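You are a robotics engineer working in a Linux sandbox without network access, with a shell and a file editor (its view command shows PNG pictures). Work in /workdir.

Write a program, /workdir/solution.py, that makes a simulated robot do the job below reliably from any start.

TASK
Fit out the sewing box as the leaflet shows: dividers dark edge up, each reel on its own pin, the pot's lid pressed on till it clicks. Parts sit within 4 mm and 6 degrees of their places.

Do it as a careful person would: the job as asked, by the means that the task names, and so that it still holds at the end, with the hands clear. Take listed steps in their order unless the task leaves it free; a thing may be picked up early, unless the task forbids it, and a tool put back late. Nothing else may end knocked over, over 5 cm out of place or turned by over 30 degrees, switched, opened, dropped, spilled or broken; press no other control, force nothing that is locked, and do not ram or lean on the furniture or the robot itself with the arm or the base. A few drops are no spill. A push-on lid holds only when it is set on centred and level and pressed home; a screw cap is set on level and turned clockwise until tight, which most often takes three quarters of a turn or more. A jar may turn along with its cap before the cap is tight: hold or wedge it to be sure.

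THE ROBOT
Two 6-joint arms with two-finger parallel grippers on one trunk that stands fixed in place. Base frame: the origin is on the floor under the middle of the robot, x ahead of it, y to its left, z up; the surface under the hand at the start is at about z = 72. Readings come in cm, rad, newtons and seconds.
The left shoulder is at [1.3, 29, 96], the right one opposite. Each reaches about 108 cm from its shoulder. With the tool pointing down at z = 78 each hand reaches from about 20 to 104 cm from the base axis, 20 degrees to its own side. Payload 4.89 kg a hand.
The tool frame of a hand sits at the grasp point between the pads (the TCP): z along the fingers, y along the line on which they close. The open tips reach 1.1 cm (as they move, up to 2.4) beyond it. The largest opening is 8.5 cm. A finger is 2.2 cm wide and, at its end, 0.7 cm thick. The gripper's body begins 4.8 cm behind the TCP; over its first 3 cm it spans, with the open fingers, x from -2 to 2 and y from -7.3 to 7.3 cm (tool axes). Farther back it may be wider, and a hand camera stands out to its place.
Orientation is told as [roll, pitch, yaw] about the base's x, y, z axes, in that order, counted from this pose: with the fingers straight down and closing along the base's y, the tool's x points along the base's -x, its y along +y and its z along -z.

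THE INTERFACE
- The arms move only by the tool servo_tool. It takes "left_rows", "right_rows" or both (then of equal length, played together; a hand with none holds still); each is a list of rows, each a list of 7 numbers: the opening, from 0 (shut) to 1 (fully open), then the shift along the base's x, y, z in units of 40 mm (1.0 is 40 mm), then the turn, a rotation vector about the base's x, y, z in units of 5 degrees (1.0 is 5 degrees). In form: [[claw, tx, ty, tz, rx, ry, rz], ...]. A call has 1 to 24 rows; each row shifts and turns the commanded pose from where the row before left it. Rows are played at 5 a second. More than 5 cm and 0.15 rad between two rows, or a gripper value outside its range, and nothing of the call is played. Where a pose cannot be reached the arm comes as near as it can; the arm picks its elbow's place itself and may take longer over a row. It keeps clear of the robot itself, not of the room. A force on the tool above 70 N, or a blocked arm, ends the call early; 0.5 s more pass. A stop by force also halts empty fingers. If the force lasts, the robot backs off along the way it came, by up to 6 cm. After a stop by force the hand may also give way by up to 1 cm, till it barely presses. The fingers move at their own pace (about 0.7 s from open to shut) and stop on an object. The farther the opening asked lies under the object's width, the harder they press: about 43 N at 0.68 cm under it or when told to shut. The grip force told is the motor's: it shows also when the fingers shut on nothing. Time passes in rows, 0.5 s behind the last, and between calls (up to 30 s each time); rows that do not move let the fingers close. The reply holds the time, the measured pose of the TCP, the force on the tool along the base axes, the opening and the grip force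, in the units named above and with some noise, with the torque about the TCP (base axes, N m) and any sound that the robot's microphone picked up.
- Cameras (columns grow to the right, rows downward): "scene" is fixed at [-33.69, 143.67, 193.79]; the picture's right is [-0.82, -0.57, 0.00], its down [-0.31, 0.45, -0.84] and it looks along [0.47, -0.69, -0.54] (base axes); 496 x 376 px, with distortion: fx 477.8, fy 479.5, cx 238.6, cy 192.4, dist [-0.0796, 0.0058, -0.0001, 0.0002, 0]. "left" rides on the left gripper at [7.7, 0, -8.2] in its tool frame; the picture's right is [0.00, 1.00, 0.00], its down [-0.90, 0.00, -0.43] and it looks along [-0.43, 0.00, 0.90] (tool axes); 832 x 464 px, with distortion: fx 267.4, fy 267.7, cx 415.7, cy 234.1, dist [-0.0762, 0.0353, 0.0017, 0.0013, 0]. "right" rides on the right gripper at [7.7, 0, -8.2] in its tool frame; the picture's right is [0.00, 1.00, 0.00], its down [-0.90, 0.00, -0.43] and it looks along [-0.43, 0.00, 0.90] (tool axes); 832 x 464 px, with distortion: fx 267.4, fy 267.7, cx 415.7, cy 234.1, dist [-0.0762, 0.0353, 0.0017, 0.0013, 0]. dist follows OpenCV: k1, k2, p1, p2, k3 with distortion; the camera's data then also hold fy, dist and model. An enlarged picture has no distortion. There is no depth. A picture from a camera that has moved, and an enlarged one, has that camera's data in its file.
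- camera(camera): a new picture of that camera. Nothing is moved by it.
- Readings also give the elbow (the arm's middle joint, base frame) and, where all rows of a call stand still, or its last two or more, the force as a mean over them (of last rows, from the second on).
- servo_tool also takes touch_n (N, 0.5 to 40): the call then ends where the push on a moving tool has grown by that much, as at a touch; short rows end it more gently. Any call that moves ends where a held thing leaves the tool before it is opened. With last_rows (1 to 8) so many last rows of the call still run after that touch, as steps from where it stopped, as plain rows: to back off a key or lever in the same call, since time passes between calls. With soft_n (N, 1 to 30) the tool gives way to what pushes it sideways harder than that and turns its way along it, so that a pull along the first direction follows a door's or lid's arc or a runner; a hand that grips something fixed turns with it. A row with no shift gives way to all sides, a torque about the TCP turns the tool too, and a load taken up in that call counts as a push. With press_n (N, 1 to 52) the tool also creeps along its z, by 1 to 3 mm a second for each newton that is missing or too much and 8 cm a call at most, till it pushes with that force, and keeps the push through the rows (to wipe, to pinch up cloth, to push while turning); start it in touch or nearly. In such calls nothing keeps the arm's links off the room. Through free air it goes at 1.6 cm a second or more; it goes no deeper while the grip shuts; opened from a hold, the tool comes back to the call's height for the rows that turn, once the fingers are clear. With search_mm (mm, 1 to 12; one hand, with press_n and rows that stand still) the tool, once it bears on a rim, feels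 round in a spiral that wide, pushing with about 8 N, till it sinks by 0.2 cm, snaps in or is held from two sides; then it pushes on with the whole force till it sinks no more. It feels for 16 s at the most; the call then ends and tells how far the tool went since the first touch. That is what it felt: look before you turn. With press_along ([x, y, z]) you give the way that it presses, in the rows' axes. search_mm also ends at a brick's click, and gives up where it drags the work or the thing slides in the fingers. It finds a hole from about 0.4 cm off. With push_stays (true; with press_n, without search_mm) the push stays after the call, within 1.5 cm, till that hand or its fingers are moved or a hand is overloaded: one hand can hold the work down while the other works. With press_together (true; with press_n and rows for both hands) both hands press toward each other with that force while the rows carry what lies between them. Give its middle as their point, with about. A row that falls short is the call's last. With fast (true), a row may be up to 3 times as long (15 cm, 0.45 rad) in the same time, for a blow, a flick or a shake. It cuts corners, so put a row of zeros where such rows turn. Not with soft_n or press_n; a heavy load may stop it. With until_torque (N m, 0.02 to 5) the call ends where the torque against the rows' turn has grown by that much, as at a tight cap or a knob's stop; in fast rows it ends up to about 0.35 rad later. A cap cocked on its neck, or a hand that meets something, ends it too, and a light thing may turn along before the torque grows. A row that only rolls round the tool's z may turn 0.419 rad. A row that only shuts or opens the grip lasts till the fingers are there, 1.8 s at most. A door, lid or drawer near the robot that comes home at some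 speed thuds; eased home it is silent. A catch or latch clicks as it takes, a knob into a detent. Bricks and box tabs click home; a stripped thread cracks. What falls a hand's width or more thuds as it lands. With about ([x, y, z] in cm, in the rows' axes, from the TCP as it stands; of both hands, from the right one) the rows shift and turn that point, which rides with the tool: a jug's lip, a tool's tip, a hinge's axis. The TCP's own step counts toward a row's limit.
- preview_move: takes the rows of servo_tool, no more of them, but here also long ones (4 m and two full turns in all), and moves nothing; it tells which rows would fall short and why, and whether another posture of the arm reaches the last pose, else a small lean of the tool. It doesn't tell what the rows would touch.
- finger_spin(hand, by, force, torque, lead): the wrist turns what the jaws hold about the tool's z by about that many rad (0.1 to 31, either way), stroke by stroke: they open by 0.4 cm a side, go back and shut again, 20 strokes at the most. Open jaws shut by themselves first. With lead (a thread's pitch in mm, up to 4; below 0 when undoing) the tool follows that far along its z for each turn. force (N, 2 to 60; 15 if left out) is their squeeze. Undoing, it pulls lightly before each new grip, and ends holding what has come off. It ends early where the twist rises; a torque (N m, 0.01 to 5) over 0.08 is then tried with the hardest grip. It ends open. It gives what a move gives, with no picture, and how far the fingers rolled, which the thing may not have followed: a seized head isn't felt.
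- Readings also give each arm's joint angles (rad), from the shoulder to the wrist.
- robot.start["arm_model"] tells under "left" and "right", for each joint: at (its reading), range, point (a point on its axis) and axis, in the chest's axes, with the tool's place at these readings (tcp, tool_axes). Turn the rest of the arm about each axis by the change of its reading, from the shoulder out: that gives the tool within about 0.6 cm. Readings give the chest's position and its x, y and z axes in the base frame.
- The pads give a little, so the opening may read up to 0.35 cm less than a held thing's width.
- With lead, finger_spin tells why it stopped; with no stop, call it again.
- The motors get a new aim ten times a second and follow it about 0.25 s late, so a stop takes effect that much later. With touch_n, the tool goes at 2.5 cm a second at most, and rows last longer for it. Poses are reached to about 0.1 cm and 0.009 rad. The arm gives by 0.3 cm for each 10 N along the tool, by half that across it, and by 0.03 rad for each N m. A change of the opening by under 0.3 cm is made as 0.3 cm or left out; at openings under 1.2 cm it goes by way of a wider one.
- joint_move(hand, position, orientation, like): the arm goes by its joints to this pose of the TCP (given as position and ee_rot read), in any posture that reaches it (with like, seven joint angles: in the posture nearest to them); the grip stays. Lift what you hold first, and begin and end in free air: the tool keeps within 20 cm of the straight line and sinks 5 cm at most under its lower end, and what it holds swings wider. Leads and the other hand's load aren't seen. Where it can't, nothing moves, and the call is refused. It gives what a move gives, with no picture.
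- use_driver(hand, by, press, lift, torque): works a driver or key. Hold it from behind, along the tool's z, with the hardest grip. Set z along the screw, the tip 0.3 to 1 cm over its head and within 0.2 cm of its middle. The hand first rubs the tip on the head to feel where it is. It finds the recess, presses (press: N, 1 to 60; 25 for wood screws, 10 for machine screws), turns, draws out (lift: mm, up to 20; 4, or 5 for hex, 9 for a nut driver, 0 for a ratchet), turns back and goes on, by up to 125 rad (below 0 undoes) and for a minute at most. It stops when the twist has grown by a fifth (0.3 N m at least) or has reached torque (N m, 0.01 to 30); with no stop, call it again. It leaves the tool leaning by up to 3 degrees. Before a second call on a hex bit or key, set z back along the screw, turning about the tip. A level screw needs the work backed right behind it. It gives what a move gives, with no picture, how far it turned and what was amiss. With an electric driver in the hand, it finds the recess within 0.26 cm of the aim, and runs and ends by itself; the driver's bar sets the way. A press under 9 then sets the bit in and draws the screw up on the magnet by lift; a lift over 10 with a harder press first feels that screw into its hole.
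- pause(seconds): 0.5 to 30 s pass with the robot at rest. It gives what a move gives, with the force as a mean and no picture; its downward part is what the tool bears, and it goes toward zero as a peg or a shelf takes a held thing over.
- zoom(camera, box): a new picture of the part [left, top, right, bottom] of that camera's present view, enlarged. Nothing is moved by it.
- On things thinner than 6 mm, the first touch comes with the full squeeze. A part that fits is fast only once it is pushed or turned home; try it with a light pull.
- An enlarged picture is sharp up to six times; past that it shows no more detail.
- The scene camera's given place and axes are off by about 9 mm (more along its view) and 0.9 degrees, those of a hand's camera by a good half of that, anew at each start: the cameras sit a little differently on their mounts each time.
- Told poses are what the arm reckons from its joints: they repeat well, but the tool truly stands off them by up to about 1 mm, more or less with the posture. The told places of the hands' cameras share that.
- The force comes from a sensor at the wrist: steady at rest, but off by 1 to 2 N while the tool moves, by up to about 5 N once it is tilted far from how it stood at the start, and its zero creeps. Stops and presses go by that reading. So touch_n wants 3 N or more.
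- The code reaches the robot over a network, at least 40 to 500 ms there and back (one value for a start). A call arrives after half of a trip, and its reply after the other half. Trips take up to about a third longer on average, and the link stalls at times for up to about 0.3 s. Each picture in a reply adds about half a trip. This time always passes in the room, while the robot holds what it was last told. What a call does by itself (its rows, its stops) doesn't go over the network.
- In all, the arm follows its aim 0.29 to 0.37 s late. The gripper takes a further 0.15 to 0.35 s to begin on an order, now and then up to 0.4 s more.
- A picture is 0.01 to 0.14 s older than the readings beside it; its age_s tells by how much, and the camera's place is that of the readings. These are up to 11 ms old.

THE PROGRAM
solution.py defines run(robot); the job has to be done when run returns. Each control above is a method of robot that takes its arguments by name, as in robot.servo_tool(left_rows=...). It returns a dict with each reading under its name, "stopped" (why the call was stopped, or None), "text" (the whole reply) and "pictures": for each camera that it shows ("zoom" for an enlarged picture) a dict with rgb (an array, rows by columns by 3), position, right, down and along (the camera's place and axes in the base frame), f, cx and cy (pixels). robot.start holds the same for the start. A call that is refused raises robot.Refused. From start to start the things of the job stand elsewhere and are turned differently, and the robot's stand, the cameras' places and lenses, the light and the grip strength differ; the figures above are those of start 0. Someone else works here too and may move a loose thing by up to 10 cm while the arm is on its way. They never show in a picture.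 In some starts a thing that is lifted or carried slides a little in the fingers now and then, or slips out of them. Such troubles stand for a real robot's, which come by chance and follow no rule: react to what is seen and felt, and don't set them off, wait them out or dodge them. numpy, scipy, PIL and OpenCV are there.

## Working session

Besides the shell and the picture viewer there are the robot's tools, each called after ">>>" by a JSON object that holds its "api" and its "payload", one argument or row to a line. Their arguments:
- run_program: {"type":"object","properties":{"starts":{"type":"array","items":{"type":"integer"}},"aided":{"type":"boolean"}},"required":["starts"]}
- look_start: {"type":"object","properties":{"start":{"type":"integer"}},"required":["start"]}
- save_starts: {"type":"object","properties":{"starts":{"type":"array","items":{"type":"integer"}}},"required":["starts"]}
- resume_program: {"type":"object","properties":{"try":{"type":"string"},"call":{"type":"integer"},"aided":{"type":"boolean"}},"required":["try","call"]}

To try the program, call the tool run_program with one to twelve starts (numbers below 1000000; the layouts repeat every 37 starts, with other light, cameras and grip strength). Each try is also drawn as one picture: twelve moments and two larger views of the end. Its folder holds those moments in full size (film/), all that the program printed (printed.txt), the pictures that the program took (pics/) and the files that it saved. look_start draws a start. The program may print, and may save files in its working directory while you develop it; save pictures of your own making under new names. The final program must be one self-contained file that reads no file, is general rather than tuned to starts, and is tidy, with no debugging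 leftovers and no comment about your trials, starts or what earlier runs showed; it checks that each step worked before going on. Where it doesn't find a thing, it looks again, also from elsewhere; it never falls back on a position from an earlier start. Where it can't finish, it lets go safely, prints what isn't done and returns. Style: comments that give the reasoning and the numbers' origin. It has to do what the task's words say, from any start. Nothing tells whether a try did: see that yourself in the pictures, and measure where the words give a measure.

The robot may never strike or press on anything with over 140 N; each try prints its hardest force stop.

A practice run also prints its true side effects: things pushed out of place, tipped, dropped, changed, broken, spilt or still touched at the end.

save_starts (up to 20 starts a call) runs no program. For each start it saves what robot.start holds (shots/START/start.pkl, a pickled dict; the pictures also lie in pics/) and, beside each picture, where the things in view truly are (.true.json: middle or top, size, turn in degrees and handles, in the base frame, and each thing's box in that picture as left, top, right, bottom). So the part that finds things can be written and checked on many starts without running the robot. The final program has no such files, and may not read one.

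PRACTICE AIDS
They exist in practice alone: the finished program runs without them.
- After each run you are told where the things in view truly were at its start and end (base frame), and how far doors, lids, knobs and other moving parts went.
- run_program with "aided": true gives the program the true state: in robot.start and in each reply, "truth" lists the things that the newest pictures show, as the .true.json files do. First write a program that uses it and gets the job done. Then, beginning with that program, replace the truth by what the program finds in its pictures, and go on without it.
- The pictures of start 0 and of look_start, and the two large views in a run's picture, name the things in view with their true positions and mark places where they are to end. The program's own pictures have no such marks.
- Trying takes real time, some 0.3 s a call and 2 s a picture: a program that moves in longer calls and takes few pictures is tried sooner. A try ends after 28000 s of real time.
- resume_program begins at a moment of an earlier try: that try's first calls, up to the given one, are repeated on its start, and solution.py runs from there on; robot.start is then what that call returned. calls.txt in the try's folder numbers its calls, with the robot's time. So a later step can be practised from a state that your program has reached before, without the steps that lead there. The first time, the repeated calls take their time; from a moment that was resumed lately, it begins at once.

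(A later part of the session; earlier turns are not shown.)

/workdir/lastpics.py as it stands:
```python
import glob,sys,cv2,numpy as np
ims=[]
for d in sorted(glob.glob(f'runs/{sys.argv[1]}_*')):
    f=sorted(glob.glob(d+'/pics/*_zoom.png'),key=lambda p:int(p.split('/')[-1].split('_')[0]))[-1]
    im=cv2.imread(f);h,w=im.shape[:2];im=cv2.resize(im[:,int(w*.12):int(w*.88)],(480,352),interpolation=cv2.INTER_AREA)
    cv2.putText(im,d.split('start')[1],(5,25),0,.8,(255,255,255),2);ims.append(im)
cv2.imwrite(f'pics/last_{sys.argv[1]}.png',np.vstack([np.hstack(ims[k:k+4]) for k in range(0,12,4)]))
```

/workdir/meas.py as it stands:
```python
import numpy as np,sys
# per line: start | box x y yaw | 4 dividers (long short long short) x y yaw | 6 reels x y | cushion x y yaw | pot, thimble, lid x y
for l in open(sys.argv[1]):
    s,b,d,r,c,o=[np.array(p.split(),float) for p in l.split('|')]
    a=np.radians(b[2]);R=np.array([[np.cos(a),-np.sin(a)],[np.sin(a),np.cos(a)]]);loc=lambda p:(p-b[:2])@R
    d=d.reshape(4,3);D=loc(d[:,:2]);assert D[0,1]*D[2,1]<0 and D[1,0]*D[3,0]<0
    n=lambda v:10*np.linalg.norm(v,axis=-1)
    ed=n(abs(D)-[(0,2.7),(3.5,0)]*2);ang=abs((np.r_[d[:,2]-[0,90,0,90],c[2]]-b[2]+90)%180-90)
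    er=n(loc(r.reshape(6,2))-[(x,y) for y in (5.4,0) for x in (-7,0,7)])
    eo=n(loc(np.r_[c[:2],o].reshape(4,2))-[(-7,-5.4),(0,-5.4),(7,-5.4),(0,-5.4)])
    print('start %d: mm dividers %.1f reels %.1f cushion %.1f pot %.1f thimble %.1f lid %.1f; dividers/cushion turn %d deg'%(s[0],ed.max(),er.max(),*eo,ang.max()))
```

>>> {"api": "run_program", "payload": {
  "starts": [110,112,116,119,123,370036,370006,370003,370013,370017,740020,740021]
}}

```text
start 110: the program ran to its end; ended at 804 s after 378 calls; force stops 0; side effects: none; picture: runs/038_start110/film.png
truly, at the start (base frame, cm): sewing box middle [41.0, 54.6, 74.7], turned -47.0 degrees; long divider middle [21.4, 73.0, 73.9], turned -45.0 degrees; short divider middle [18.3, 69.9, 73.9], turned -45.0 degrees; long divider middle [27.6, 79.3, 73.9], turned -45.0 degrees; short divider middle [24.5, 76.2, 73.9], turned -45.0 degrees; red cotton reel middle [68.2, 39.2, 74.7], turned -45.0 degrees; orange cotton reel middle [55.3, 43.0, 74.7], turned -45.0 degrees; yellow cotton reel middle [72.3, 35.1, 74.7], turned -45.0 degrees; green cotton reel middle [59.9, 47.6, 74.7], turned -45.0 degrees; blue cotton reel middle [59.4, 38.9, 74.7], turned -45.0 degrees; purple cotton reel middle [64.0, 43.5, 74.7], turned -45.0 degrees; pincushion block middle [51.7, 36.8, 75.3], turned -45.0 degrees; button pot middle [58.1, 30.5, 74.6], turned -45.0 degrees; brass thimble middle [62.7, 25.5, 73.6], turned -45.0 degrees; button pot lid middle [65.8, 32.2, 73.1], turned -45.0 degrees; divider tray middle [23.0, 74.6, 72.8], turned -45.0 degrees
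truly, at the end (base frame, cm): sewing box middle [41.0, 54.6, 74.7], turned -47.0 degrees; long divider middle [39.0, 52.8, 74.4], turned -47.0 degrees; short divider middle [38.6, 57.2, 74.4], turned 43.0 degrees; long divider middle [43.0, 56.4, 74.4], turned -47.0 degrees; short divider middle [43.4, 52.0, 74.4], turned 43.0 degrees; red cotton reel middle [40.3, 63.4, 75.2], turned -45.0 degrees; orange cotton reel middle [45.0, 58.4, 75.2], turned -44.0 degrees; yellow cotton reel middle [49.8, 53.2, 75.2], turned -45.0 degrees; green cotton reel middle [36.3, 59.8, 75.2], turned -45.0 degrees; blue cotton reel middle [41.0, 54.7, 75.2], turned -45.0 degrees; purple cotton reel middle [45.8, 49.5, 75.2], turned -44.0 degrees; pincushion block middle [32.3, 56.1, 75.8], turned -47.0 degrees; button pot middle [37.1, 51.0, 75.1], turned -44.0 degrees; brass thimble middle [41.8, 45.8, 76.5], turned -45.0 degrees; button pot lid middle [37.1, 51.0, 76.9], turned -46.0 degrees; muddy handkerchief middle [58.7, -30.7, 76.1], its own corners [[61.5, -16.6, 76.1], [45.0, -27.5, 76.1], [55.8, -44.1, 76.1], [72.3, -33.3, 76.1]], 100% lying open
The sewing box is fitted out.

start 112: the program ran to its end; ended at 880 s after 415 calls; force stops 0; side effects: none; picture: runs/038_start112/film.png
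truly, at the start (base frame, cm): sewing box middle [72.0, -10.5, 74.7], turned -90.0 degrees; long divider middle [72.4, 16.3, 73.9], turned -88.0 degrees; short divider middle [68.0, 16.1, 73.9], turned -88.0 degrees; long divider middle [81.1, 16.7, 73.9], turned -88.0 degrees; short divider middle [76.7, 16.5, 73.9], turned -88.0 degrees; red cotton reel middle [81.0, -40.5, 74.7], turned -90.0 degrees; orange cotton reel middle [74.5, -28.7, 74.7], turned -90.0 degrees; yellow cotton reel middle [81.0, -46.3, 74.7], turned -90.0 degrees; green cotton reel middle [81.0, -28.7, 74.7], turned -90.0 degrees; blue cotton reel middle [74.5, -34.5, 74.7], turned -90.0 degrees; purple cotton reel middle [81.0, -34.5, 74.7], turned -90.0 degrees; pincushion block middle [67.6, -30.5, 75.3], turned -90.0 degrees; button pot middle [67.6, -39.5, 74.6], turned -90.0 degrees; brass thimble middle [67.4, -46.3, 73.6], turned -90.0 degrees; button pot lid middle [74.3, -43.7, 73.1], turned -90.0 degrees; divider tray middle [74.6, 16.4, 72.8], turned -88.0 degrees
truly, at the end (base frame, cm): sewing box middle [71.8, -10.2, 74.7], turned -90.0 degrees; long divider middle [69.1, -10.2, 74.4], turned -90.0 degrees; short divider middle [71.8, -13.7, 74.4], turned 0.0 degrees; long divider middle [74.5, -10.2, 74.4], turned -90.0 degrees; short divider middle [71.8, -6.7, 74.4], turned 0.0 degrees; red cotton reel middle [77.3, -3.2, 75.2], turned -90.0 degrees; orange cotton reel middle [77.3, -10.2, 75.2], turned -90.0 degrees; yellow cotton reel middle [77.3, -17.2, 75.2], turned -90.0 degrees; green cotton reel middle [71.9, -3.2, 75.2], turned -90.0 degrees; blue cotton reel middle [71.9, -10.2, 75.2], turned -91.0 degrees; purple cotton reel middle [71.9, -17.2, 75.2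], turned -83.0 degrees; pincushion block middle [66.5, -3.2, 75.8], turned -90.0 degrees; button pot middle [66.5, -10.2, 75.1], turned -89.0 degrees; brass thimble middle [66.4, -17.2, 76.5], turned -90.0 degrees; button pot lid middle [66.5, -10.2, 76.9], turned -90.0 degrees
The sewing box is fitted out.

start 116: the program ran to its end; ended at 764 s after 428 calls; force stops 0; side effects: none; picture: runs/038_start116/film.png
truly, at the start (base frame, cm): sewing box middle [72.4, 0.3, 74.7], turned -92.0 degrees; long divider middle [71.8, 26.5, 73.9], turned -90.0 degrees; short divider middle [67.4, 26.5, 73.9], turned -90.0 degrees; long divider middle [80.6, 26.5, 73.9], turned -90.0 degrees; short divider middle [76.2, 26.5, 73.9], turned -90.0 degrees; red cotton reel middle [81.0, -30.5, 74.7], turned -90.0 degrees; orange cotton reel middle [74.5, -18.7, 74.7], turned -90.0 degrees; yellow cotton reel middle [81.0, -36.3, 74.7], turned -90.0 degrees; green cotton reel middle [81.0, -18.7, 74.7], turned -90.0 degrees; blue cotton reel middle [74.5, -24.5, 74.7], turned -90.0 degrees; purple cotton reel middle [81.0, -24.5, 74.7], turned -90.0 degrees; pincushion block middle [67.6, -20.5, 75.3], turned -90.0 degrees; button pot middle [67.6, -29.5, 74.6], turned -90.0 degrees; brass thimble middle [67.4, -36.3, 73.6], turned -90.0 degrees; button pot lid middle [74.3, -33.7, 73.1], turned -90.0 degrees; notions tray middle [74.0, -27.5, 72.8], turned -90.0 degrees
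truly, at the end (base frame, cm): sewing box middle [72.2, 0.5, 74.7], turned -92.0 degrees; long divider middle [74.9, 0.4, 74.4], turned -92.0 degrees; short divider middle [72.1, -3.0, 74.4], turned -1.0 degrees; long divider middle [69.5, 0.6, 74.4], turned -92.0 degrees; short divider middle [72.3, 4.0, 74.4], turned -2.0 degrees; red cotton reel middle [77.8, 7.3, 75.2], turned -135.0 degrees; orange cotton reel middle [77.6, 0.4, 75.2], turned -90.0 degrees; yellow cotton reel middle [77.4, -6.6, 75.2], turned -90.0 degrees; green cotton reel middle [72.4, 7.5, 75.2], turned -90.0 degrees; blue cotton reel middle [72.3, 0.5, 75.2], turned -90.0 degrees; purple cotton reel middle [72.0, -6.6, 75.2], turned -90.0 degrees; pincushion block middle [67.0, 7.6, 75.8], turned -91.0 degrees; button pot middle [66.7, 0.6, 75.1], turned -90.0 degrees; brass thimble middle [66.6, -6.4, 76.5], turned -90.0 degrees; button pot lid middle [66.7, 0.6, 76.9], turned -92.0 degrees; muddy handkerchief middle [24.8, -73.2, 76.1], its own corners [[36.7, -65.2, 76.1], [17.4, -61.2, 76.1], [13.3, -80.7, 76.1], [32.6, -84.6, 76.1]], 100% lying open
red reel: it is no longer where it was
The sewing box is fitted out.

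start 119: the program ran to its end; ended at 918 s after 443 calls; force stops 0; side effects: none; picture: runs/038_start119/film.png
truly, at the start (base frame, cm): sewing box middle [82.0, -0.5, 74.7], turned -90.0 degrees; long divider middle [81.8, 26.5, 73.9], turned -90.0 degrees; short divider middle [77.4, 26.5, 73.9], turned -90.0 degrees; long divider middle [90.6, 26.5, 73.9], turned -90.0 degrees; short divider middle [86.2, 26.5, 73.9], turned -90.0 degrees; red cotton reel middle [91.0, -30.5, 74.7], turned -90.0 degrees; orange cotton reel middle [84.5, -18.7, 74.7], turned -90.0 degrees; yellow cotton reel middle [91.0, -36.3, 74.7], turned -90.0 degrees; green cotton reel middle [91.0, -18.7, 74.7], turned -90.0 degrees; blue cotton reel middle [84.5, -24.5, 74.7], turned -90.0 degrees; purple cotton reel middle [91.0, -24.5, 74.7], turned -90.0 degrees; pincushion block middle [77.6, -20.5, 75.3], turned -90.0 degrees; button pot middle [77.6, -29.5, 74.6], turned -90.0 degrees; brass thimble middle [77.4, -36.3, 73.6], turned -90.0 degrees; button pot lid middle [84.3, -33.7, 73.1], turned -90.0 degrees; notions tray middle [84.0, -27.5, 72.8], turned -90.0 degrees
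truly, at the end (base frame, cm): sewing box middle [81.9, -0.3, 74.7], turned -90.0 degrees; long divider middle [79.2, -0.3, 74.4], turned -90.0 degrees; short divider middle [81.9, -3.8, 74.4], turned -180.0 degrees; long divider middle [84.6, -0.3, 74.4], turned -90.0 degrees; short divider middle [81.9, 3.2, 74.4], turned 0.0 degrees; red cotton reel middle [87.3, 6.7, 75.2], turned -90.0 degrees; orange cotton reel middle [87.3, -0.3, 75.2], turned -90.0 degrees; yellow cotton reel middle [87.3, -7.3, 75.2], turned -90.0 degrees; green cotton reel middle [81.9, 6.7, 75.2], turned -90.0 degrees; blue cotton reel middle [81.9, -0.3, 75.2], turned -87.0 degrees; purple cotton reel middle [81.9, -7.3, 75.2], turned -90.0 degrees; pincushion block middle [76.5, 6.8, 75.8], turned -90.0 degrees; button pot middle [76.6, -0.3, 75.1], turned -88.0 degrees; brass thimble middle [76.4, -7.3, 76.5], turned -90.0 degrees; button pot lid middle [76.6, -0.3, 76.9], turned -91.0 degrees; muddy handkerchief middle [34.8, -73.2, 76.1], its own corners [[46.7, -65.2, 76.1], [27.4, -61.2, 76.1], [23.3, -80.6, 76.1], [42.6, -84.6, 76.1]], 100% lying open
blue reel: it is no longer where it was
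The sewing box is fitted out.

start 123: the program ran to its end; ended at 753 s after 422 calls; force stops 0; side effects: none; picture: runs/038_start123/film.png
truly, at the start (base frame, cm): sewing box middle [76.2, 0.9, 74.7], turned -89.0 degrees; long divider middle [76.8, 26.5, 73.9], turned -90.0 degrees; short divider middle [72.4, 26.5, 73.9], turned -90.0 degrees; long divider middle [85.6, 26.5, 73.9], turned -90.0 degrees; short divider middle [81.2, 26.5, 73.9], turned -90.0 degrees; red cotton reel middle [86.0, -30.5, 74.7], turned -90.0 degrees; orange cotton reel middle [79.5, -18.7, 74.7], turned -90.0 degrees; yellow cotton reel middle [86.0, -36.3, 74.7], turned -90.0 degrees; green cotton reel middle [86.0, -18.7, 74.7], turned -90.0 degrees; blue cotton reel middle [79.5, -24.5, 74.7], turned -90.0 degrees; purple cotton reel middle [86.0, -24.5, 74.7], turned -90.0 degrees; pincushion block middle [72.6, -20.5, 75.3], turned -90.0 degrees; button pot middle [72.6, -29.5, 74.6], turned -90.0 degrees; brass thimble middle [72.4, -36.3, 73.6], turned -90.0 degrees; button pot lid middle [79.3, -33.7, 73.1], turned -90.0 degrees; divider tray middle [79.0, 26.5, 72.8], turned -90.0 degrees
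truly, at the end (base frame, cm): sewing box middle [76.1, 1.0, 74.7], turned -89.0 degrees; long divider middle [73.4, 1.0, 74.4], turned -89.0 degrees; short divider middle [76.0, 4.5, 74.4], turned -179.0 degrees; long divider middle [78.8, 1.1, 74.4], turned -89.0 degrees; short divider middle [76.1, -2.5, 74.4], turned -179.0 degrees; red cotton reel middle [81.4, 8.2, 75.2], turned -90.0 degrees; orange cotton reel middle [81.5, 1.2, 75.2], turned -90.0 degrees; yellow cotton reel middle [81.7, -5.8, 75.2], turned -90.0 degrees; green cotton reel middle [75.9, 8.0, 75.2], turned -90.0 degrees; blue cotton reel middle [76.1, 1.1, 75.2], turned -90.0 degrees; purple cotton reel middle [76.3, -5.9, 75.2], turned -91.0 degrees; pincushion block middle [70.6, 7.9, 75.8], turned -89.0 degrees; button pot middle [70.7, 0.9, 75.1], turned -89.0 degrees; brass thimble middle [70.8, -6.1, 76.5], turned -90.0 degrees; button pot lid middle [70.7, 0.9, 76.9], turned -90.0 degrees; muddy handkerchief middle [29.8, -73.2, 76.1], its own corners [[41.7, -65.2, 76.1], [22.4, -61.2, 76.1], [18.3, -80.6, 76.1], [37.6, -84.6, 76.1]], 100% lying open
purple reel: it is no longer where it was
The sewing box is fitted out.

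start 370036: the program ran to its end; ended at 841 s after 416 calls; force stops 0; side effects: none; picture: runs/038_start370036/film.png
truly, at the start (base frame, cm): sewing box middle [41.0, 54.6, 74.7], turned -47.0 degrees; long divider middle [21.4, 73.0, 73.9], turned -45.0 degrees; short divider middle [18.3, 69.9, 73.9], turned -45.0 degrees; long divider middle [27.6, 79.3, 73.9], turned -45.0 degrees; short divider middle [24.5, 76.2, 73.9], turned -45.0 degrees; red cotton reel middle [68.2, 39.2, 74.7], turned -45.0 degrees; orange cotton reel middle [55.3, 43.0, 74.7], turned -45.0 degrees; yellow cotton reel middle [72.3, 35.1, 74.7], turned -45.0 degrees; green cotton reel middle [59.9, 47.6, 74.7], turned -45.0 degrees; blue cotton reel middle [59.4, 38.9, 74.7], turned -45.0 degrees; purple cotton reel middle [64.0, 43.5, 74.7], turned -45.0 degrees; pincushion block middle [51.7, 36.8, 75.3], turned -45.0 degrees; button pot middle [58.1, 30.5, 74.6], turned -45.0 degrees; brass thimble middle [62.7, 25.5, 73.6], turned -45.0 degrees; button pot lid middle [65.8, 32.2, 73.1], turned -45.0 degrees; divider tray middle [23.0, 74.6, 72.8], turned -45.0 degrees
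truly, at the end (base frame, cm): sewing box middle [40.7, 54.8, 74.7], turned -47.0 degrees; long divider middle [38.7, 52.9, 74.4], turned -47.0 degrees; short divider middle [43.1, 52.2, 74.4], turned 43.0 degrees; long divider middle [42.7, 56.6, 74.4], turned -47.0 degrees; short divider middle [38.3, 57.3, 74.4], turned 43.0 degrees; red cotton reel middle [39.9, 63.6, 75.2], turned -31.0 degrees; orange cotton reel middle [44.7, 58.5, 75.2], turned -45.0 degrees; yellow cotton reel middle [49.5, 53.4, 75.2], turned -46.0 degrees; green cotton reel middle [36.0, 59.9, 75.2], turned -45.0 degrees; blue cotton reel middle [40.8, 54.8, 75.2], turned -45.0 degrees; purple cotton reel middle [45.6, 49.7, 75.2], turned -45.0 degrees; pincushion block middle [32.0, 56.2, 75.8], turned -46.0 degrees; button pot middle [36.9, 51.3, 75.1], turned -44.0 degrees; brass thimble middle [41.6, 46.0, 76.5], turned -45.0 degrees; button pot lid middle [36.9, 51.3, 76.9], turned -45.0 degrees; muddy handkerchief middle [58.7, -30.7, 76.1], its own corners [[61.5, -16.6, 76.1], [45.0, -27.5, 76.1], [55.8, -44.1, 76.1], [72.3, -33.3, 76.1]], 100% lying open
red reel: it is no longer where it was
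The sewing box is fitted out.

start 370006: the program ran to its end; ended at 719 s after 396 calls; force stops 0; side effects: none; picture: runs/038_start370006/film.png
truly, at the start (base frame, cm): sewing box middle [41.3, 56.0, 74.7], turned -49.0 degrees; long divider middle [21.4, 73.0, 73.9], turned -45.0 degrees; short divider middle [18.3, 69.9, 73.9], turned -45.0 degrees; long divider middle [27.6, 79.3, 73.9], turned -45.0 degrees; short divider middle [24.5, 76.2, 73.9], turned -45.0 degrees; red cotton reel middle [68.2, 39.2, 74.7], turned -45.0 degrees; orange cotton reel middle [55.3, 43.0, 74.7], turned -45.0 degrees; yellow cotton reel middle [72.3, 35.1, 74.7], turned -45.0 degrees; green cotton reel middle [59.9, 47.6, 74.7], turned -45.0 degrees; blue cotton reel middle [59.4, 38.9, 74.7], turned -45.0 degrees; purple cotton reel middle [64.0, 43.5, 74.7], turned -45.0 degrees; pincushion block middle [51.7, 36.8, 75.3], turned -45.0 degrees; button pot middle [58.1, 30.5, 74.6], turned -45.0 degrees; brass thimble middle [62.7, 25.5, 73.6], turned -45.0 degrees; button pot lid middle [65.8, 32.2, 73.1], turned -45.0 degrees; divider tray middle [23.0, 74.6, 72.8], turned -45.0 degrees
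truly, at the end (base frame, cm): sewing box middle [41.0, 56.0, 74.7], turned -48.0 degrees; long divider middle [38.9, 54.2, 74.4], turned -48.0 degrees; short divider middle [38.7, 58.6, 74.4], turned 41.0 degrees; long divider middle [43.0, 57.8, 74.4], turned -48.0 degrees; short divider middle [43.3, 53.3, 74.4], turned 42.0 degrees; red cotton reel middle [40.4, 64.8, 75.2], turned -45.0 degrees; orange cotton reel middle [45.1, 59.6, 75.2], turned -45.0 degrees; yellow cotton reel middle [49.7, 54.4, 75.2], turned -45.0 degrees; green cotton reel middle [36.4, 61.3, 75.2], turned -45.0 degrees; blue cotton reel middle [41.0, 56.0, 75.2], turned -45.0 degrees; purple cotton reel middle [45.7, 50.8, 75.2], turned -45.0 degrees; pincushion block middle [32.3, 57.6, 75.8], turned -49.0 degrees; button pot middle [37.0, 52.5, 75.1], turned -45.0 degrees; brass thimble middle [41.6, 47.2, 76.5], turned -45.0 degrees; button pot lid middle [37.0, 52.5, 76.9], turned -47.0 degrees; muddy handkerchief middle [58.7, -30.7, 76.1], its own corners [[61.5, -16.6, 76.1], [45.0, -27.5, 76.1], [55.8, -44.1, 76.1], [72.3, -33.3, 76.1]], 100% lying open
The sewing box is fitted out.

start 370003: the program ran to its end; ended at 664 s after 417 calls; force stops 0; side effects: none; picture: runs/038_start370003/film.png
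truly, at the start (base frame, cm): sewing box middle [55.0, -48.1, 74.7], turned -134.0 degrees; long divider middle [74.5, -27.9, 73.9], turned -136.0 degrees; short divider middle [71.4, -24.7, 73.9], turned -136.0 degrees; long divider middle [80.5, -34.3, 73.9], turned -136.0 degrees; short divider middle [77.5, -31.1, 73.9], turned -136.0 degrees; red cotton reel middle [39.2, -75.3, 74.7], turned -135.0 degrees; orange cotton reel middle [43.0, -62.4, 74.7], turned -135.0 degrees; yellow cotton reel middle [35.1, -79.4, 74.7], turned -135.0 degrees; green cotton reel middle [47.6, -67.0, 74.7], turned -135.0 degrees; blue cotton reel middle [38.9, -66.5, 74.7], turned -135.0 degrees; purple cotton reel middle [43.5, -71.1, 74.7], turned -135.0 degrees; pincushion block middle [36.8, -58.8, 75.3], turned -135.0 degrees; button pot middle [30.5, -65.1, 74.6], turned -135.0 degrees; brass thimble middle [25.5, -69.8, 73.6], turned -135.0 degrees; button pot lid middle [32.2, -72.8, 73.1], turned -135.0 degrees; notions tray middle [36.4, -68.2, 72.8], turned -135.0 degrees
truly, at the end (base frame, cm): sewing box middle [54.9, -47.8, 74.7], turned -134.0 degrees; long divider middle [53.0, -45.9, 74.4], turned -134.0 degrees; short divider middle [52.5, -50.3, 74.4], turned 136.0 degrees; long divider middle [56.8, -49.7, 74.4], turned -134.0 degrees; short divider middle [57.4, -45.3, 74.4], turned 135.0 degrees; red cotton reel middle [63.8, -46.6, 75.2], turned -135.0 degrees; orange cotton reel middle [58.8, -51.6, 75.2], turned -135.0 degrees; yellow cotton reel middle [53.8, -56.7, 75.2], turned -136.0 degrees; green cotton reel middle [59.9, -42.9, 75.2], turned -135.0 degrees; blue cotton reel middle [55.0, -47.8, 75.2], turned -135.0 degrees; purple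 cotton reel middle [50.0, -52.8, 75.2], turned -134.0 degrees; pincushion block middle [56.0, -39.1, 75.8], turned -135.0 degrees; button pot middle [51.2, -44.1, 75.1], turned -135.0 degrees; brass thimble middle [46.1, -49.0, 76.5], turned -135.0 degrees; button pot lid middle [51.2, -44.1, 76.9], turned -135.0 degrees; notions tray middle [36.4, -68.2, 72.8], turned -135.0 degrees
pincushion: it is no longer where it was
The sewing box is fitted out.

start 370013: the program ran to its end; ended at 648 s after 408 calls; force stops 0; side effects: none; picture: runs/038_start370013/film.png
truly, at the start (base frame, cm): sewing box middle [44.9, 51.9, 74.7], turned -44.0 degrees; long divider middle [25.1, 70.1, 73.9], turned -46.0 degrees; short divider middle [22.0, 67.0, 73.9], turned -46.0 degrees; long divider middle [31.4, 76.2, 73.9], turned -46.0 degrees; short divider middle [28.3, 73.2, 73.9], turned -46.0 degrees; red cotton reel middle [71.8, 35.7, 74.7], turned -45.0 degrees; orange cotton reel middle [58.8, 39.5, 74.7], turned -45.0 degrees; yellow cotton reel middle [75.9, 31.6, 74.7], turned -45.0 degrees; green cotton reel middle [63.4, 44.1, 74.7], turned -45.0 degrees; blue cotton reel middle [62.9, 35.4, 74.7], turned -45.0 degrees; purple cotton reel middle [67.5, 40.0, 74.7], turned -45.0 degrees; pincushion block middle [55.2, 33.3, 75.3], turned -45.0 degrees; button pot middle [61.6, 26.9, 74.6], turned -45.0 degrees; brass thimble middle [66.3, 22.0, 73.6], turned -45.0 degrees; button pot lid middle [69.3, 28.7, 73.1], turned -45.0 degrees; divider tray middle [26.7, 71.6, 72.8], turned -46.0 degrees
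truly, at the end (base frame, cm): sewing box middle [44.6, 51.9, 74.7], turned -44.0 degrees; long divider middle [42.7, 50.0, 74.4], turned -44.0 degrees; short divider middle [42.1, 54.4, 74.4], turned -134.0 degrees; long divider middle [46.5, 53.9, 74.4], turned -44.0 degrees; short divider middle [47.1, 49.5, 74.4], turned -134.0 degrees; red cotton reel middle [43.4, 60.8, 75.2], turned -45.0 degrees; orange cotton reel middle [48.4, 55.8, 75.2], turned -45.0 degrees; yellow cotton reel middle [53.5, 51.0, 75.2], turned -45.0 degrees; green cotton reel middle [39.6, 56.8, 75.2], turned -46.0 degrees; blue cotton reel middle [44.7, 52.0, 75.2], turned -45.0 degrees; purple cotton reel middle [49.7, 47.1, 75.2], turned -45.0 degrees; pincushion block middle [35.8, 52.9, 75.8], turned -44.0 degrees; button pot middle [40.9, 48.0, 75.1], turned -48.0 degrees; brass thimble middle [45.8, 43.1, 76.5], turned -45.0 degrees; button pot lid middle [40.9, 48.0, 76.9], turned -45.0 degrees; muddy handkerchief middle [62.2, -34.3, 76.1], its own corners [[65.0, -20.2, 76.1], [48.5, -31.0, 76.1], [59.3, -47.6, 76.1], [75.8, -36.8, 76.1]], 100% lying open
The sewing box is fitted out.

start 370017: the program ran to its end; ended at 758 s after 412 calls; force stops 0; side effects: none; picture: runs/038_start370017/film.png
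truly, at the start (base frame, cm): sewing box middle [77.0, -5.5, 74.7], turned -90.0 degrees; long divider middle [76.8, 21.5, 73.9], turned -90.0 degrees; short divider middle [72.4, 21.5, 73.9], turned -90.0 degrees; long divider middle [85.6, 21.5, 73.9], turned -90.0 degrees; short divider middle [81.2, 21.5, 73.9], turned -90.0 degrees; red cotton reel middle [86.0, -35.5, 74.7], turned -90.0 degrees; orange cotton reel middle [79.5, -23.7, 74.7], turned -90.0 degrees; yellow cotton reel middle [86.0, -41.3, 74.7], turned -90.0 degrees; green cotton reel middle [86.0, -23.7, 74.7], turned -90.0 degrees; blue cotton reel middle [79.5, -29.5, 74.7], turned -90.0 degrees; purple cotton reel middle [86.0, -29.5, 74.7], turned -90.0 degrees; pincushion block middle [72.6, -25.5, 75.3], turned -90.0 degrees; button pot middle [72.6, -34.5, 74.6], turned -90.0 degrees; brass thimble middle [72.4, -41.3, 73.6], turned -90.0 degrees; button pot lid middle [79.3, -38.7, 73.1], turned -90.0 degrees; divider tray middle [79.0, 21.5, 72.8], turned -90.0 degrees
truly, at the end (base frame, cm): sewing box middle [76.8, -5.2, 74.7], turned -90.0 degrees; long divider middle [74.1, -5.2, 74.4], turned -90.0 degrees; short divider middle [76.8, -8.7, 74.4], turned -180.0 degrees; long divider middle [79.5, -5.2, 74.4], turned -90.0 degrees; short divider middle [76.8, -1.8, 74.4], turned 0.0 degrees; red cotton reel middle [82.2, 1.8, 75.2], turned -89.0 degrees; orange cotton reel middle [82.3, -5.2, 75.2], turned -90.0 degrees; yellow cotton reel middle [82.3, -12.2, 75.2], turned -90.0 degrees; green cotton reel middle [76.8, 1.7, 75.2], turned -90.0 degrees; blue cotton reel middle [76.8, -5.3, 75.2], turned -91.0 degrees; purple cotton reel middle [76.9, -12.2, 75.2], turned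 -90.0 degrees; pincushion block middle [71.5, 1.8, 75.8], turned -90.0 degrees; button pot middle [71.5, -5.3, 75.1], turned -90.0 degrees; brass thimble middle [71.4, -12.2, 76.5], turned -90.0 degrees; button pot lid middle [71.5, -5.3, 76.9], turned -89.0 degrees
The sewing box is fitted out.

start 740020: the program ran to its end; ended at 808 s after 388 calls; force stops 0; side effects: none; picture: runs/038_start740020/film.png
truly, at the start (base frame, cm): sewing box middle [72.6, -10.4, 74.7], turned -92.0 degrees; long divider middle [71.8, 16.5, 73.9], turned -90.0 degrees; short divider middle [67.4, 16.5, 73.9], turned -90.0 degrees; long divider middle [80.6, 16.5, 73.9], turned -90.0 degrees; short divider middle [76.2, 16.5, 73.9], turned -90.0 degrees; red cotton reel middle [81.0, -40.5, 74.7], turned -90.0 degrees; orange cotton reel middle [74.5, -28.7, 74.7], turned -90.0 degrees; yellow cotton reel middle [81.0, -46.3, 74.7], turned -90.0 degrees; green cotton reel middle [81.0, -28.7, 74.7], turned -90.0 degrees; blue cotton reel middle [74.5, -34.5, 74.7], turned -90.0 degrees; purple cotton reel middle [81.0, -34.5, 74.7], turned -90.0 degrees; pincushion block middle [67.6, -30.5, 75.3], turned -90.0 degrees; button pot middle [67.6, -39.5, 74.6], turned -90.0 degrees; brass thimble middle [67.4, -46.3, 73.6], turned -90.0 degrees; button pot lid middle [74.3, -43.7, 73.1], turned -90.0 degrees; notions tray middle [74.0, -37.5, 72.8], turned -90.0 degrees
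truly, at the end (base frame, cm): sewing box middle [72.5, -10.3, 74.7], turned -91.0 degrees; long divider middle [69.8, -10.2, 74.4], turned -91.0 degrees; short divider middle [72.6, -6.8, 74.4], turned -1.0 degrees; long divider middle [75.2, -10.4, 74.4], turned -91.0 degrees; short divider middle [72.4, -13.8, 74.4], turned -1.0 degrees; red cotton reel middle [78.1, -3.4, 75.2], turned -90.0 degrees; orange cotton reel middle [78.0, -10.4, 75.2], turned -90.0 degrees; yellow cotton reel middle [77.8, -17.4, 75.2], turned -90.0 degrees; green cotton reel middle [72.7, -3.3, 75.2], turned -90.0 degrees; blue cotton reel middle [72.6, -10.2, 75.2], turned -90.0 degrees; purple cotton reel middle [72.4, -17.3, 75.2], turned -90.0 degrees; pincushion block middle [67.2, -3.2, 75.8], turned -91.0 degrees; button pot middle [67.2, -10.1, 75.1], turned -90.0 degrees; brass thimble middle [66.9, -17.2, 76.5], turned -90.0 degrees; button pot lid middle [67.2, -10.1, 76.9], turned -90.0 degrees
The sewing box is fitted out.

start 740021: the program ran to its end; ended at 696 s after 402 calls; force stops 0; side effects: none; picture: runs/038_start740021/film.png
truly, at the start (base frame, cm): sewing box middle [55.3, -47.8, 74.7], turned -137.0 degrees; long divider middle [73.0, -28.5, 73.9], turned -135.0 degrees; short divider middle [69.9, -25.4, 73.9], turned -135.0 degrees; long divider middle [79.3, -34.7, 73.9], turned -135.0 degrees; short divider middle [76.2, -31.6, 73.9], turned -135.0 degrees; red cotton reel middle [39.2, -75.3, 74.7], turned -135.0 degrees; orange cotton reel middle [43.0, -62.4, 74.7], turned -135.0 degrees; yellow cotton reel middle [35.1, -79.4, 74.7], turned -135.0 degrees; green cotton reel middle [47.6, -67.0, 74.7], turned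 -135.0 degrees; blue cotton reel middle [38.9, -66.5, 74.7], turned -135.0 degrees; purple cotton reel middle [43.5, -71.1, 74.7], turned -135.0 degrees; pincushion block middle [36.8, -58.8, 75.3], turned -135.0 degrees; button pot middle [30.5, -65.1, 74.6], turned -135.0 degrees; brass thimble middle [25.5, -69.8, 73.6], turned -135.0 degrees; button pot lid middle [32.2, -72.8, 73.1], turned -135.0 degrees; notions tray middle [36.4, -68.2, 72.8], turned -135.0 degrees
truly, at the end (base frame, cm): sewing box middle [55.4, -47.6, 74.7], turned -137.0 degrees; long divider middle [53.6, -45.7, 74.4], turned -137.0 degrees; short divider middle [52.8, -50.0, 74.4], turned -47.0 degrees; long divider middle [57.2, -49.6, 74.4], turned -137.0 degrees; short divider middle [57.9, -45.3, 74.4], turned -47.0 degrees; red cotton reel middle [64.2, -46.8, 75.2], turned -135.0 degrees; orange cotton reel middle [59.2, -51.6, 75.2], turned -135.0 degrees; yellow cotton reel middle [54.0, -56.4, 75.2], turned -135.0 degrees; green cotton reel middle [60.5, -42.8, 75.2], turned -135.0 degrees; blue cotton reel middle [55.5, -47.7, 75.2], turned -135.0 degrees; purple cotton reel middle [50.3, -52.4, 75.2], turned -136.0 degrees; pincushion block middle [56.8, -38.9, 75.8], turned -137.0 degrees; button pot middle [51.9, -43.7, 75.1], turned -134.0 degrees; brass thimble middle [46.5, -48.5, 76.5], turned -135.0 degrees; button pot lid middle [51.9, -43.7, 76.9], turned -135.0 degrees; notions tray middle [36.4, -68.2, 72.8], turned -135.0 degrees
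The sewing box is fitted out.
```

```bash
cd /workdir && cat > end038.txt <<'E'
110|41.0 54.6 -47|39.0 52.8 -47 38.6 57.2 43 43.0 56.4 -47 43.4 52.0 43|40.3 63.4 45.0 58.4 49.8 53.2 36.3 59.8 41.0 54.7 45.8 49.5|32.3 56.1 -47|37.1 51.0 41.8 45.8 37.1 51.0
112|71.8 -10.2 -90|69.1 -10.2 -90 71.8 -13.7 0 74.5 -10.2 -90 71.8 -6.7 0|77.3 -3.2 77.3 -10.2 77.3 -17.2 71.9 -3.2 71.9 -10.2 71.9 -17.2|66.5 -3.2 -90|66.5 -10.2 66.4 -17.2 66.5 -10.2
116|72.2 0.5 -92|74.9 0.4 -92 72.1 -3.0 -1 69.5 0.6 -92 72.3 4.0 -2|77.8 7.3 77.6 0.4 77.4 -6.6 72.4 7.5 72.3 0.5 72.0 -6.6|67.0 7.6 -91|66.7 0.6 66.6 -6.4 66.7 0.6
119|81.9 -0.3 -90|79.2 -0.3 -90 81.9 -3.8 -180 84.6 -0.3 -90 81.9 3.2 0|87.3 6.7 87.3 -0.3 87.3 -7.3 81.9 6.7 81.9 -0.3 81.9 -7.3|76.5 6.8 -90|76.6 -0.3 76.4 -7.3 76.6 -0.3
123|76.1 1.0 -89|73.4 1.0 -89 76.0 4.5 -179 78.8 1.1 -89 76.1 -2.5 -179|81.4 8.2 81.5 1.2 81.7 -5.8 75.9 8.0 76.1 1.1 76.3 -5.9|70.6 7.9 -89|70.7 0.9 70.8 -6.1 70.7 0.9
370036|40.7 54.8 -47|38.7 52.9 -47 43.1 52.2 43 42.7 56.6 -47 38.3 57.3 43|39.9 63.6 44.7 58.5 49.5 53.4 36.0 59.9 40.8 54.8 45.6 49.7|32.0 56.2 -46|36.9 51.3 41.6 46.0 36.9 51.3
370006|41.0 56.0 -48|38.9 54.2 -48 38.7 58.6 41 43.0 57.8 -48 43.3 53.3 42|40.4 64.8 45.1 59.6 49.7 54.4 36.4 61.3 41.0 56.0 45.7 50.8|32.3 57.6 -49|37.0 52.5 41.6 47.2 37.0 52.5
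370003|54.9 -47.8 -134|53.0 -45.9 -134 52.5 -50.3 136 56.8 -49.7 -134 57.4 -45.3 135|63.8 -46.6 58.8 -51.6 53.8 -56.7 59.9 -42.9 55.0 -47.8 50.0 -52.8|56.0 -39.1 -135|51.2 -44.1 46.1 -49.0 51.2 -44.1
370013|44.6 51.9 -44|42.7 50.0 -44 42.1 54.4 -134 46.5 53.9 -44 47.1 49.5 -134|43.4 60.8 48.4 55.8 53.5 51.0 39.6 56.8 44.7 52.0 49.7 47.1|35.8 52.9 -44|40.9 48.0 45.8 43.1 40.9 48.0
370017|76.8 -5.2 -90|74.1 -5.2 -90 76.8 -8.7 -180 79.5 -5.2 -90 76.8 -1.8 0|82.2 1.8 82.3 -5.2 82.3 -12.2 76.8 1.7 76.8 -5.3 76.9 -12.2|71.5 1.8 -90|71.5 -5.3 71.4 -12.2 71.5 -5.3
740020|72.5 -10.3 -91|69.8 -10.2 -91 72.6 -6.8 -1 75.2 -10.4 -91 72.4 -13.8 -1|78.1 -3.4 78.0 -10.4 77.8 -17.4 72.7 -3.3 72.6 -10.2 72.4 -17.3|67.2 -3.2 -91|67.2 -10.1 66.9 -17.2 67.2 -10.1
740021|55.4 -47.6 -137|53.6 -45.7 -137 52.8 -50.0 -47 57.2 -49.6 -137 57.9 -45.3 -47|64.2 -46.8 59.2 -51.6 54.0 -56.4 60.5 -42.8 55.5 -47.7 50.3 -52.4|56.8 -38.9 -137|51.9 -43.7 46.5 -48.5 51.9 -43.7
E
python meas.py end038.txt; python lastpics.py 038; cmp solution.py runs/038_start110/solution.py && echo "solution.py is the file that was run"; cat runs/038*/printed.txt | sort | uniq -c
```

```text
start 110: mm dividers 0.5 reels 1.3 cushion 0.7 pot 1.0 thimble 0.2 lid 1.0; dividers/cushion turn 0 deg
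start 112: mm dividers 0.0 reels 1.0 cushion 1.0 pot 1.0 thimble 0.0 lid 1.0; dividers/cushion turn 0 deg
start 116: mm dividers 0.2 reels 1.1 cushion 1.0 pot 1.4 thimble 1.0 lid 1.4; dividers/cushion turn 1 deg
start 119: mm dividers 0.0 reels 0.0 cushion 1.0 pot 1.0 thimble 1.0 lid 1.0; dividers/cushion turn 0 deg
start 123: mm dividers 0.6 reels 1.3 cushion 0.2 pot 0.1 thimble 0.2 lid 0.1; dividers/cushion turn 0 deg
start 370036: mm dividers 0.6 reels 1.3 cushion 0.4 pot 2.4 thimble 0.8 lid 2.4; dividers/cushion turn 1 deg
start 370006: mm dividers 1.1 reels 1.3 cushion 0.1 pot 1.1 thimble 0.7 lid 1.1; dividers/cushion turn 1 deg
start 370003: mm dividers 0.7 reels 1.9 cushion 1.5 pot 1.9 thimble 1.0 lid 1.9; dividers/cushion turn 1 deg
start 370013: mm dividers 0.7 reels 1.7 cushion 0.3 pot 0.5 thimble 1.0 lid 0.5; dividers/cushion turn 0 deg
start 370017: mm dividers 1.0 reels 1.0 cushion 1.0 pot 1.4 thimble 0.0 lid 1.4; dividers/cushion turn 0 deg
start 740020: mm dividers 0.5 reels 1.4 cushion 0.2 pot 1.4 thimble 0.8 lid 1.4; dividers/cushion turn 0 deg
start 740021: mm dividers 1.1 reels 1.4 cushion 0.4 pot 1.9 thimble 1.2 lid 1.9; dividers/cushion turn 0 deg
solution.py is the file that was run
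     12 The sewing box is fitted out.
      1 blue reel: it is no longer where it was
      1 pincushion: it is no longer where it was
      1 purple reel: it is no longer where it was
      2 red reel: it is no longer where it was
```

View /workdir/pics/last_038.png

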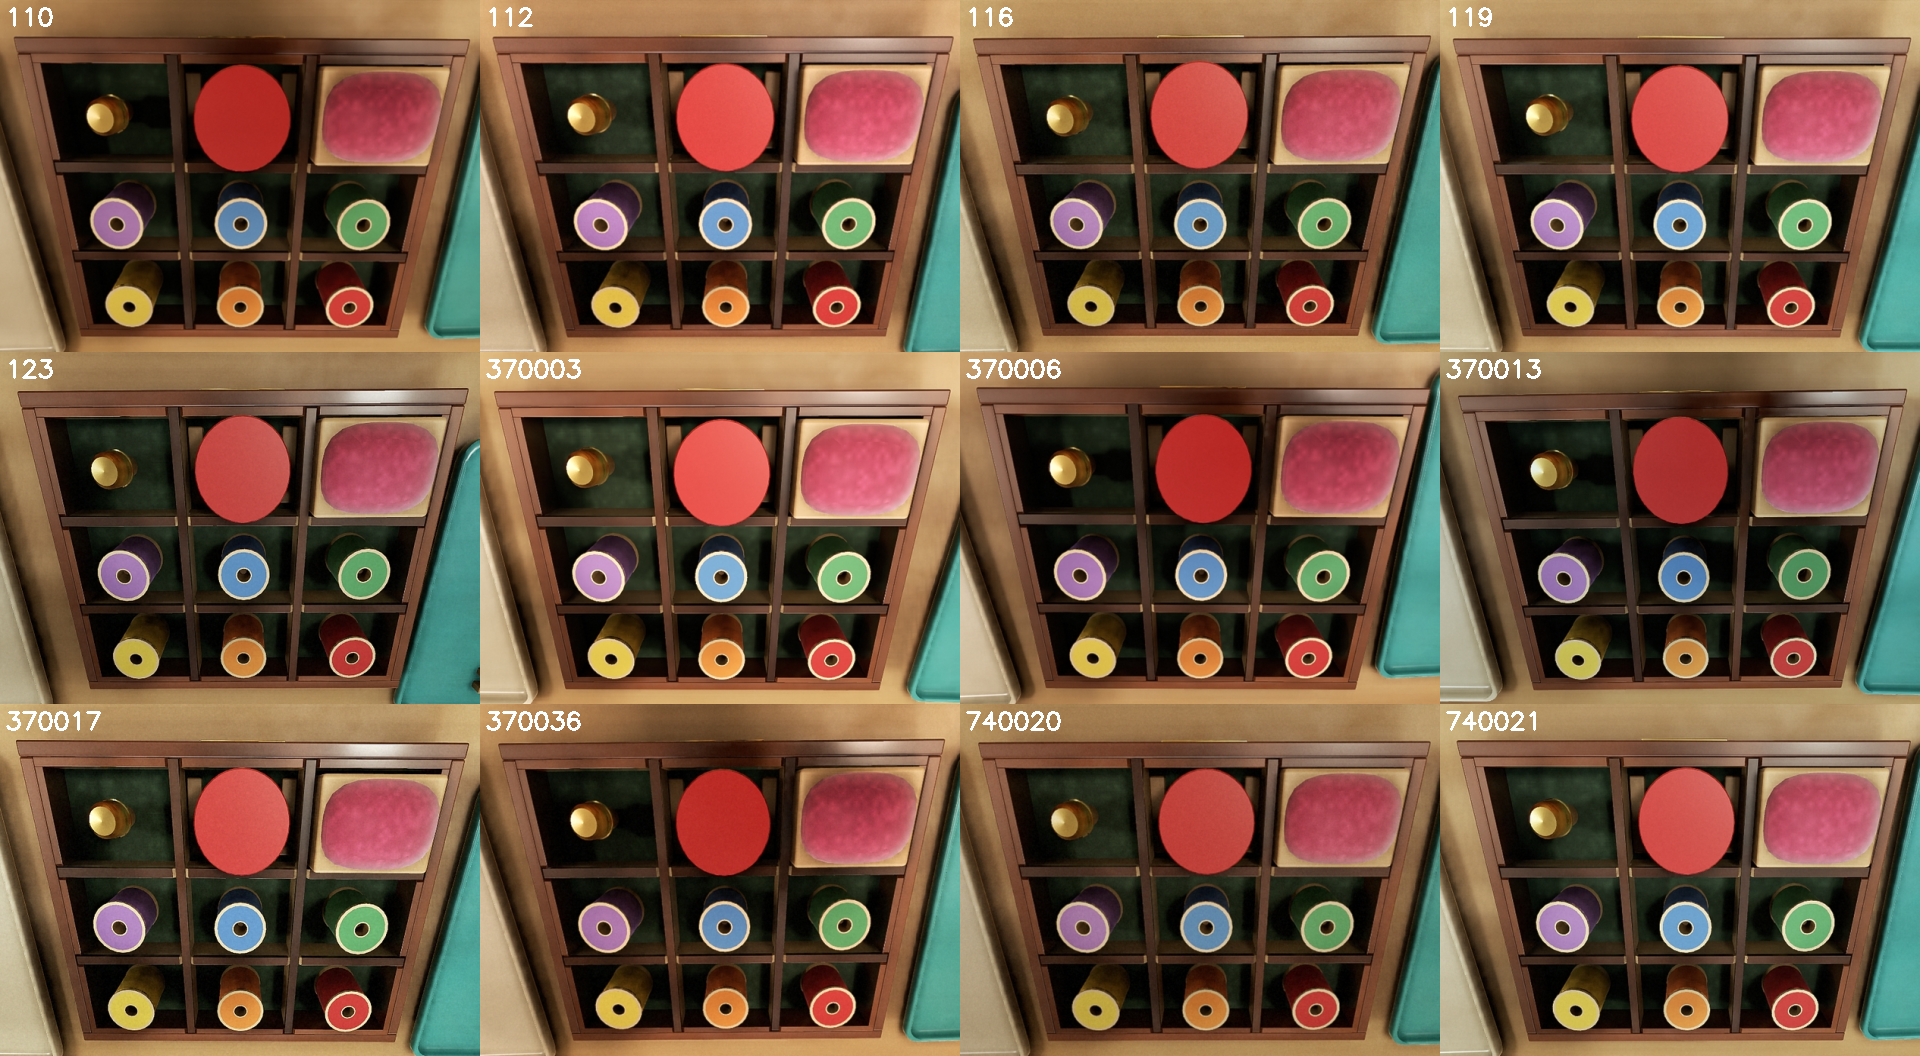

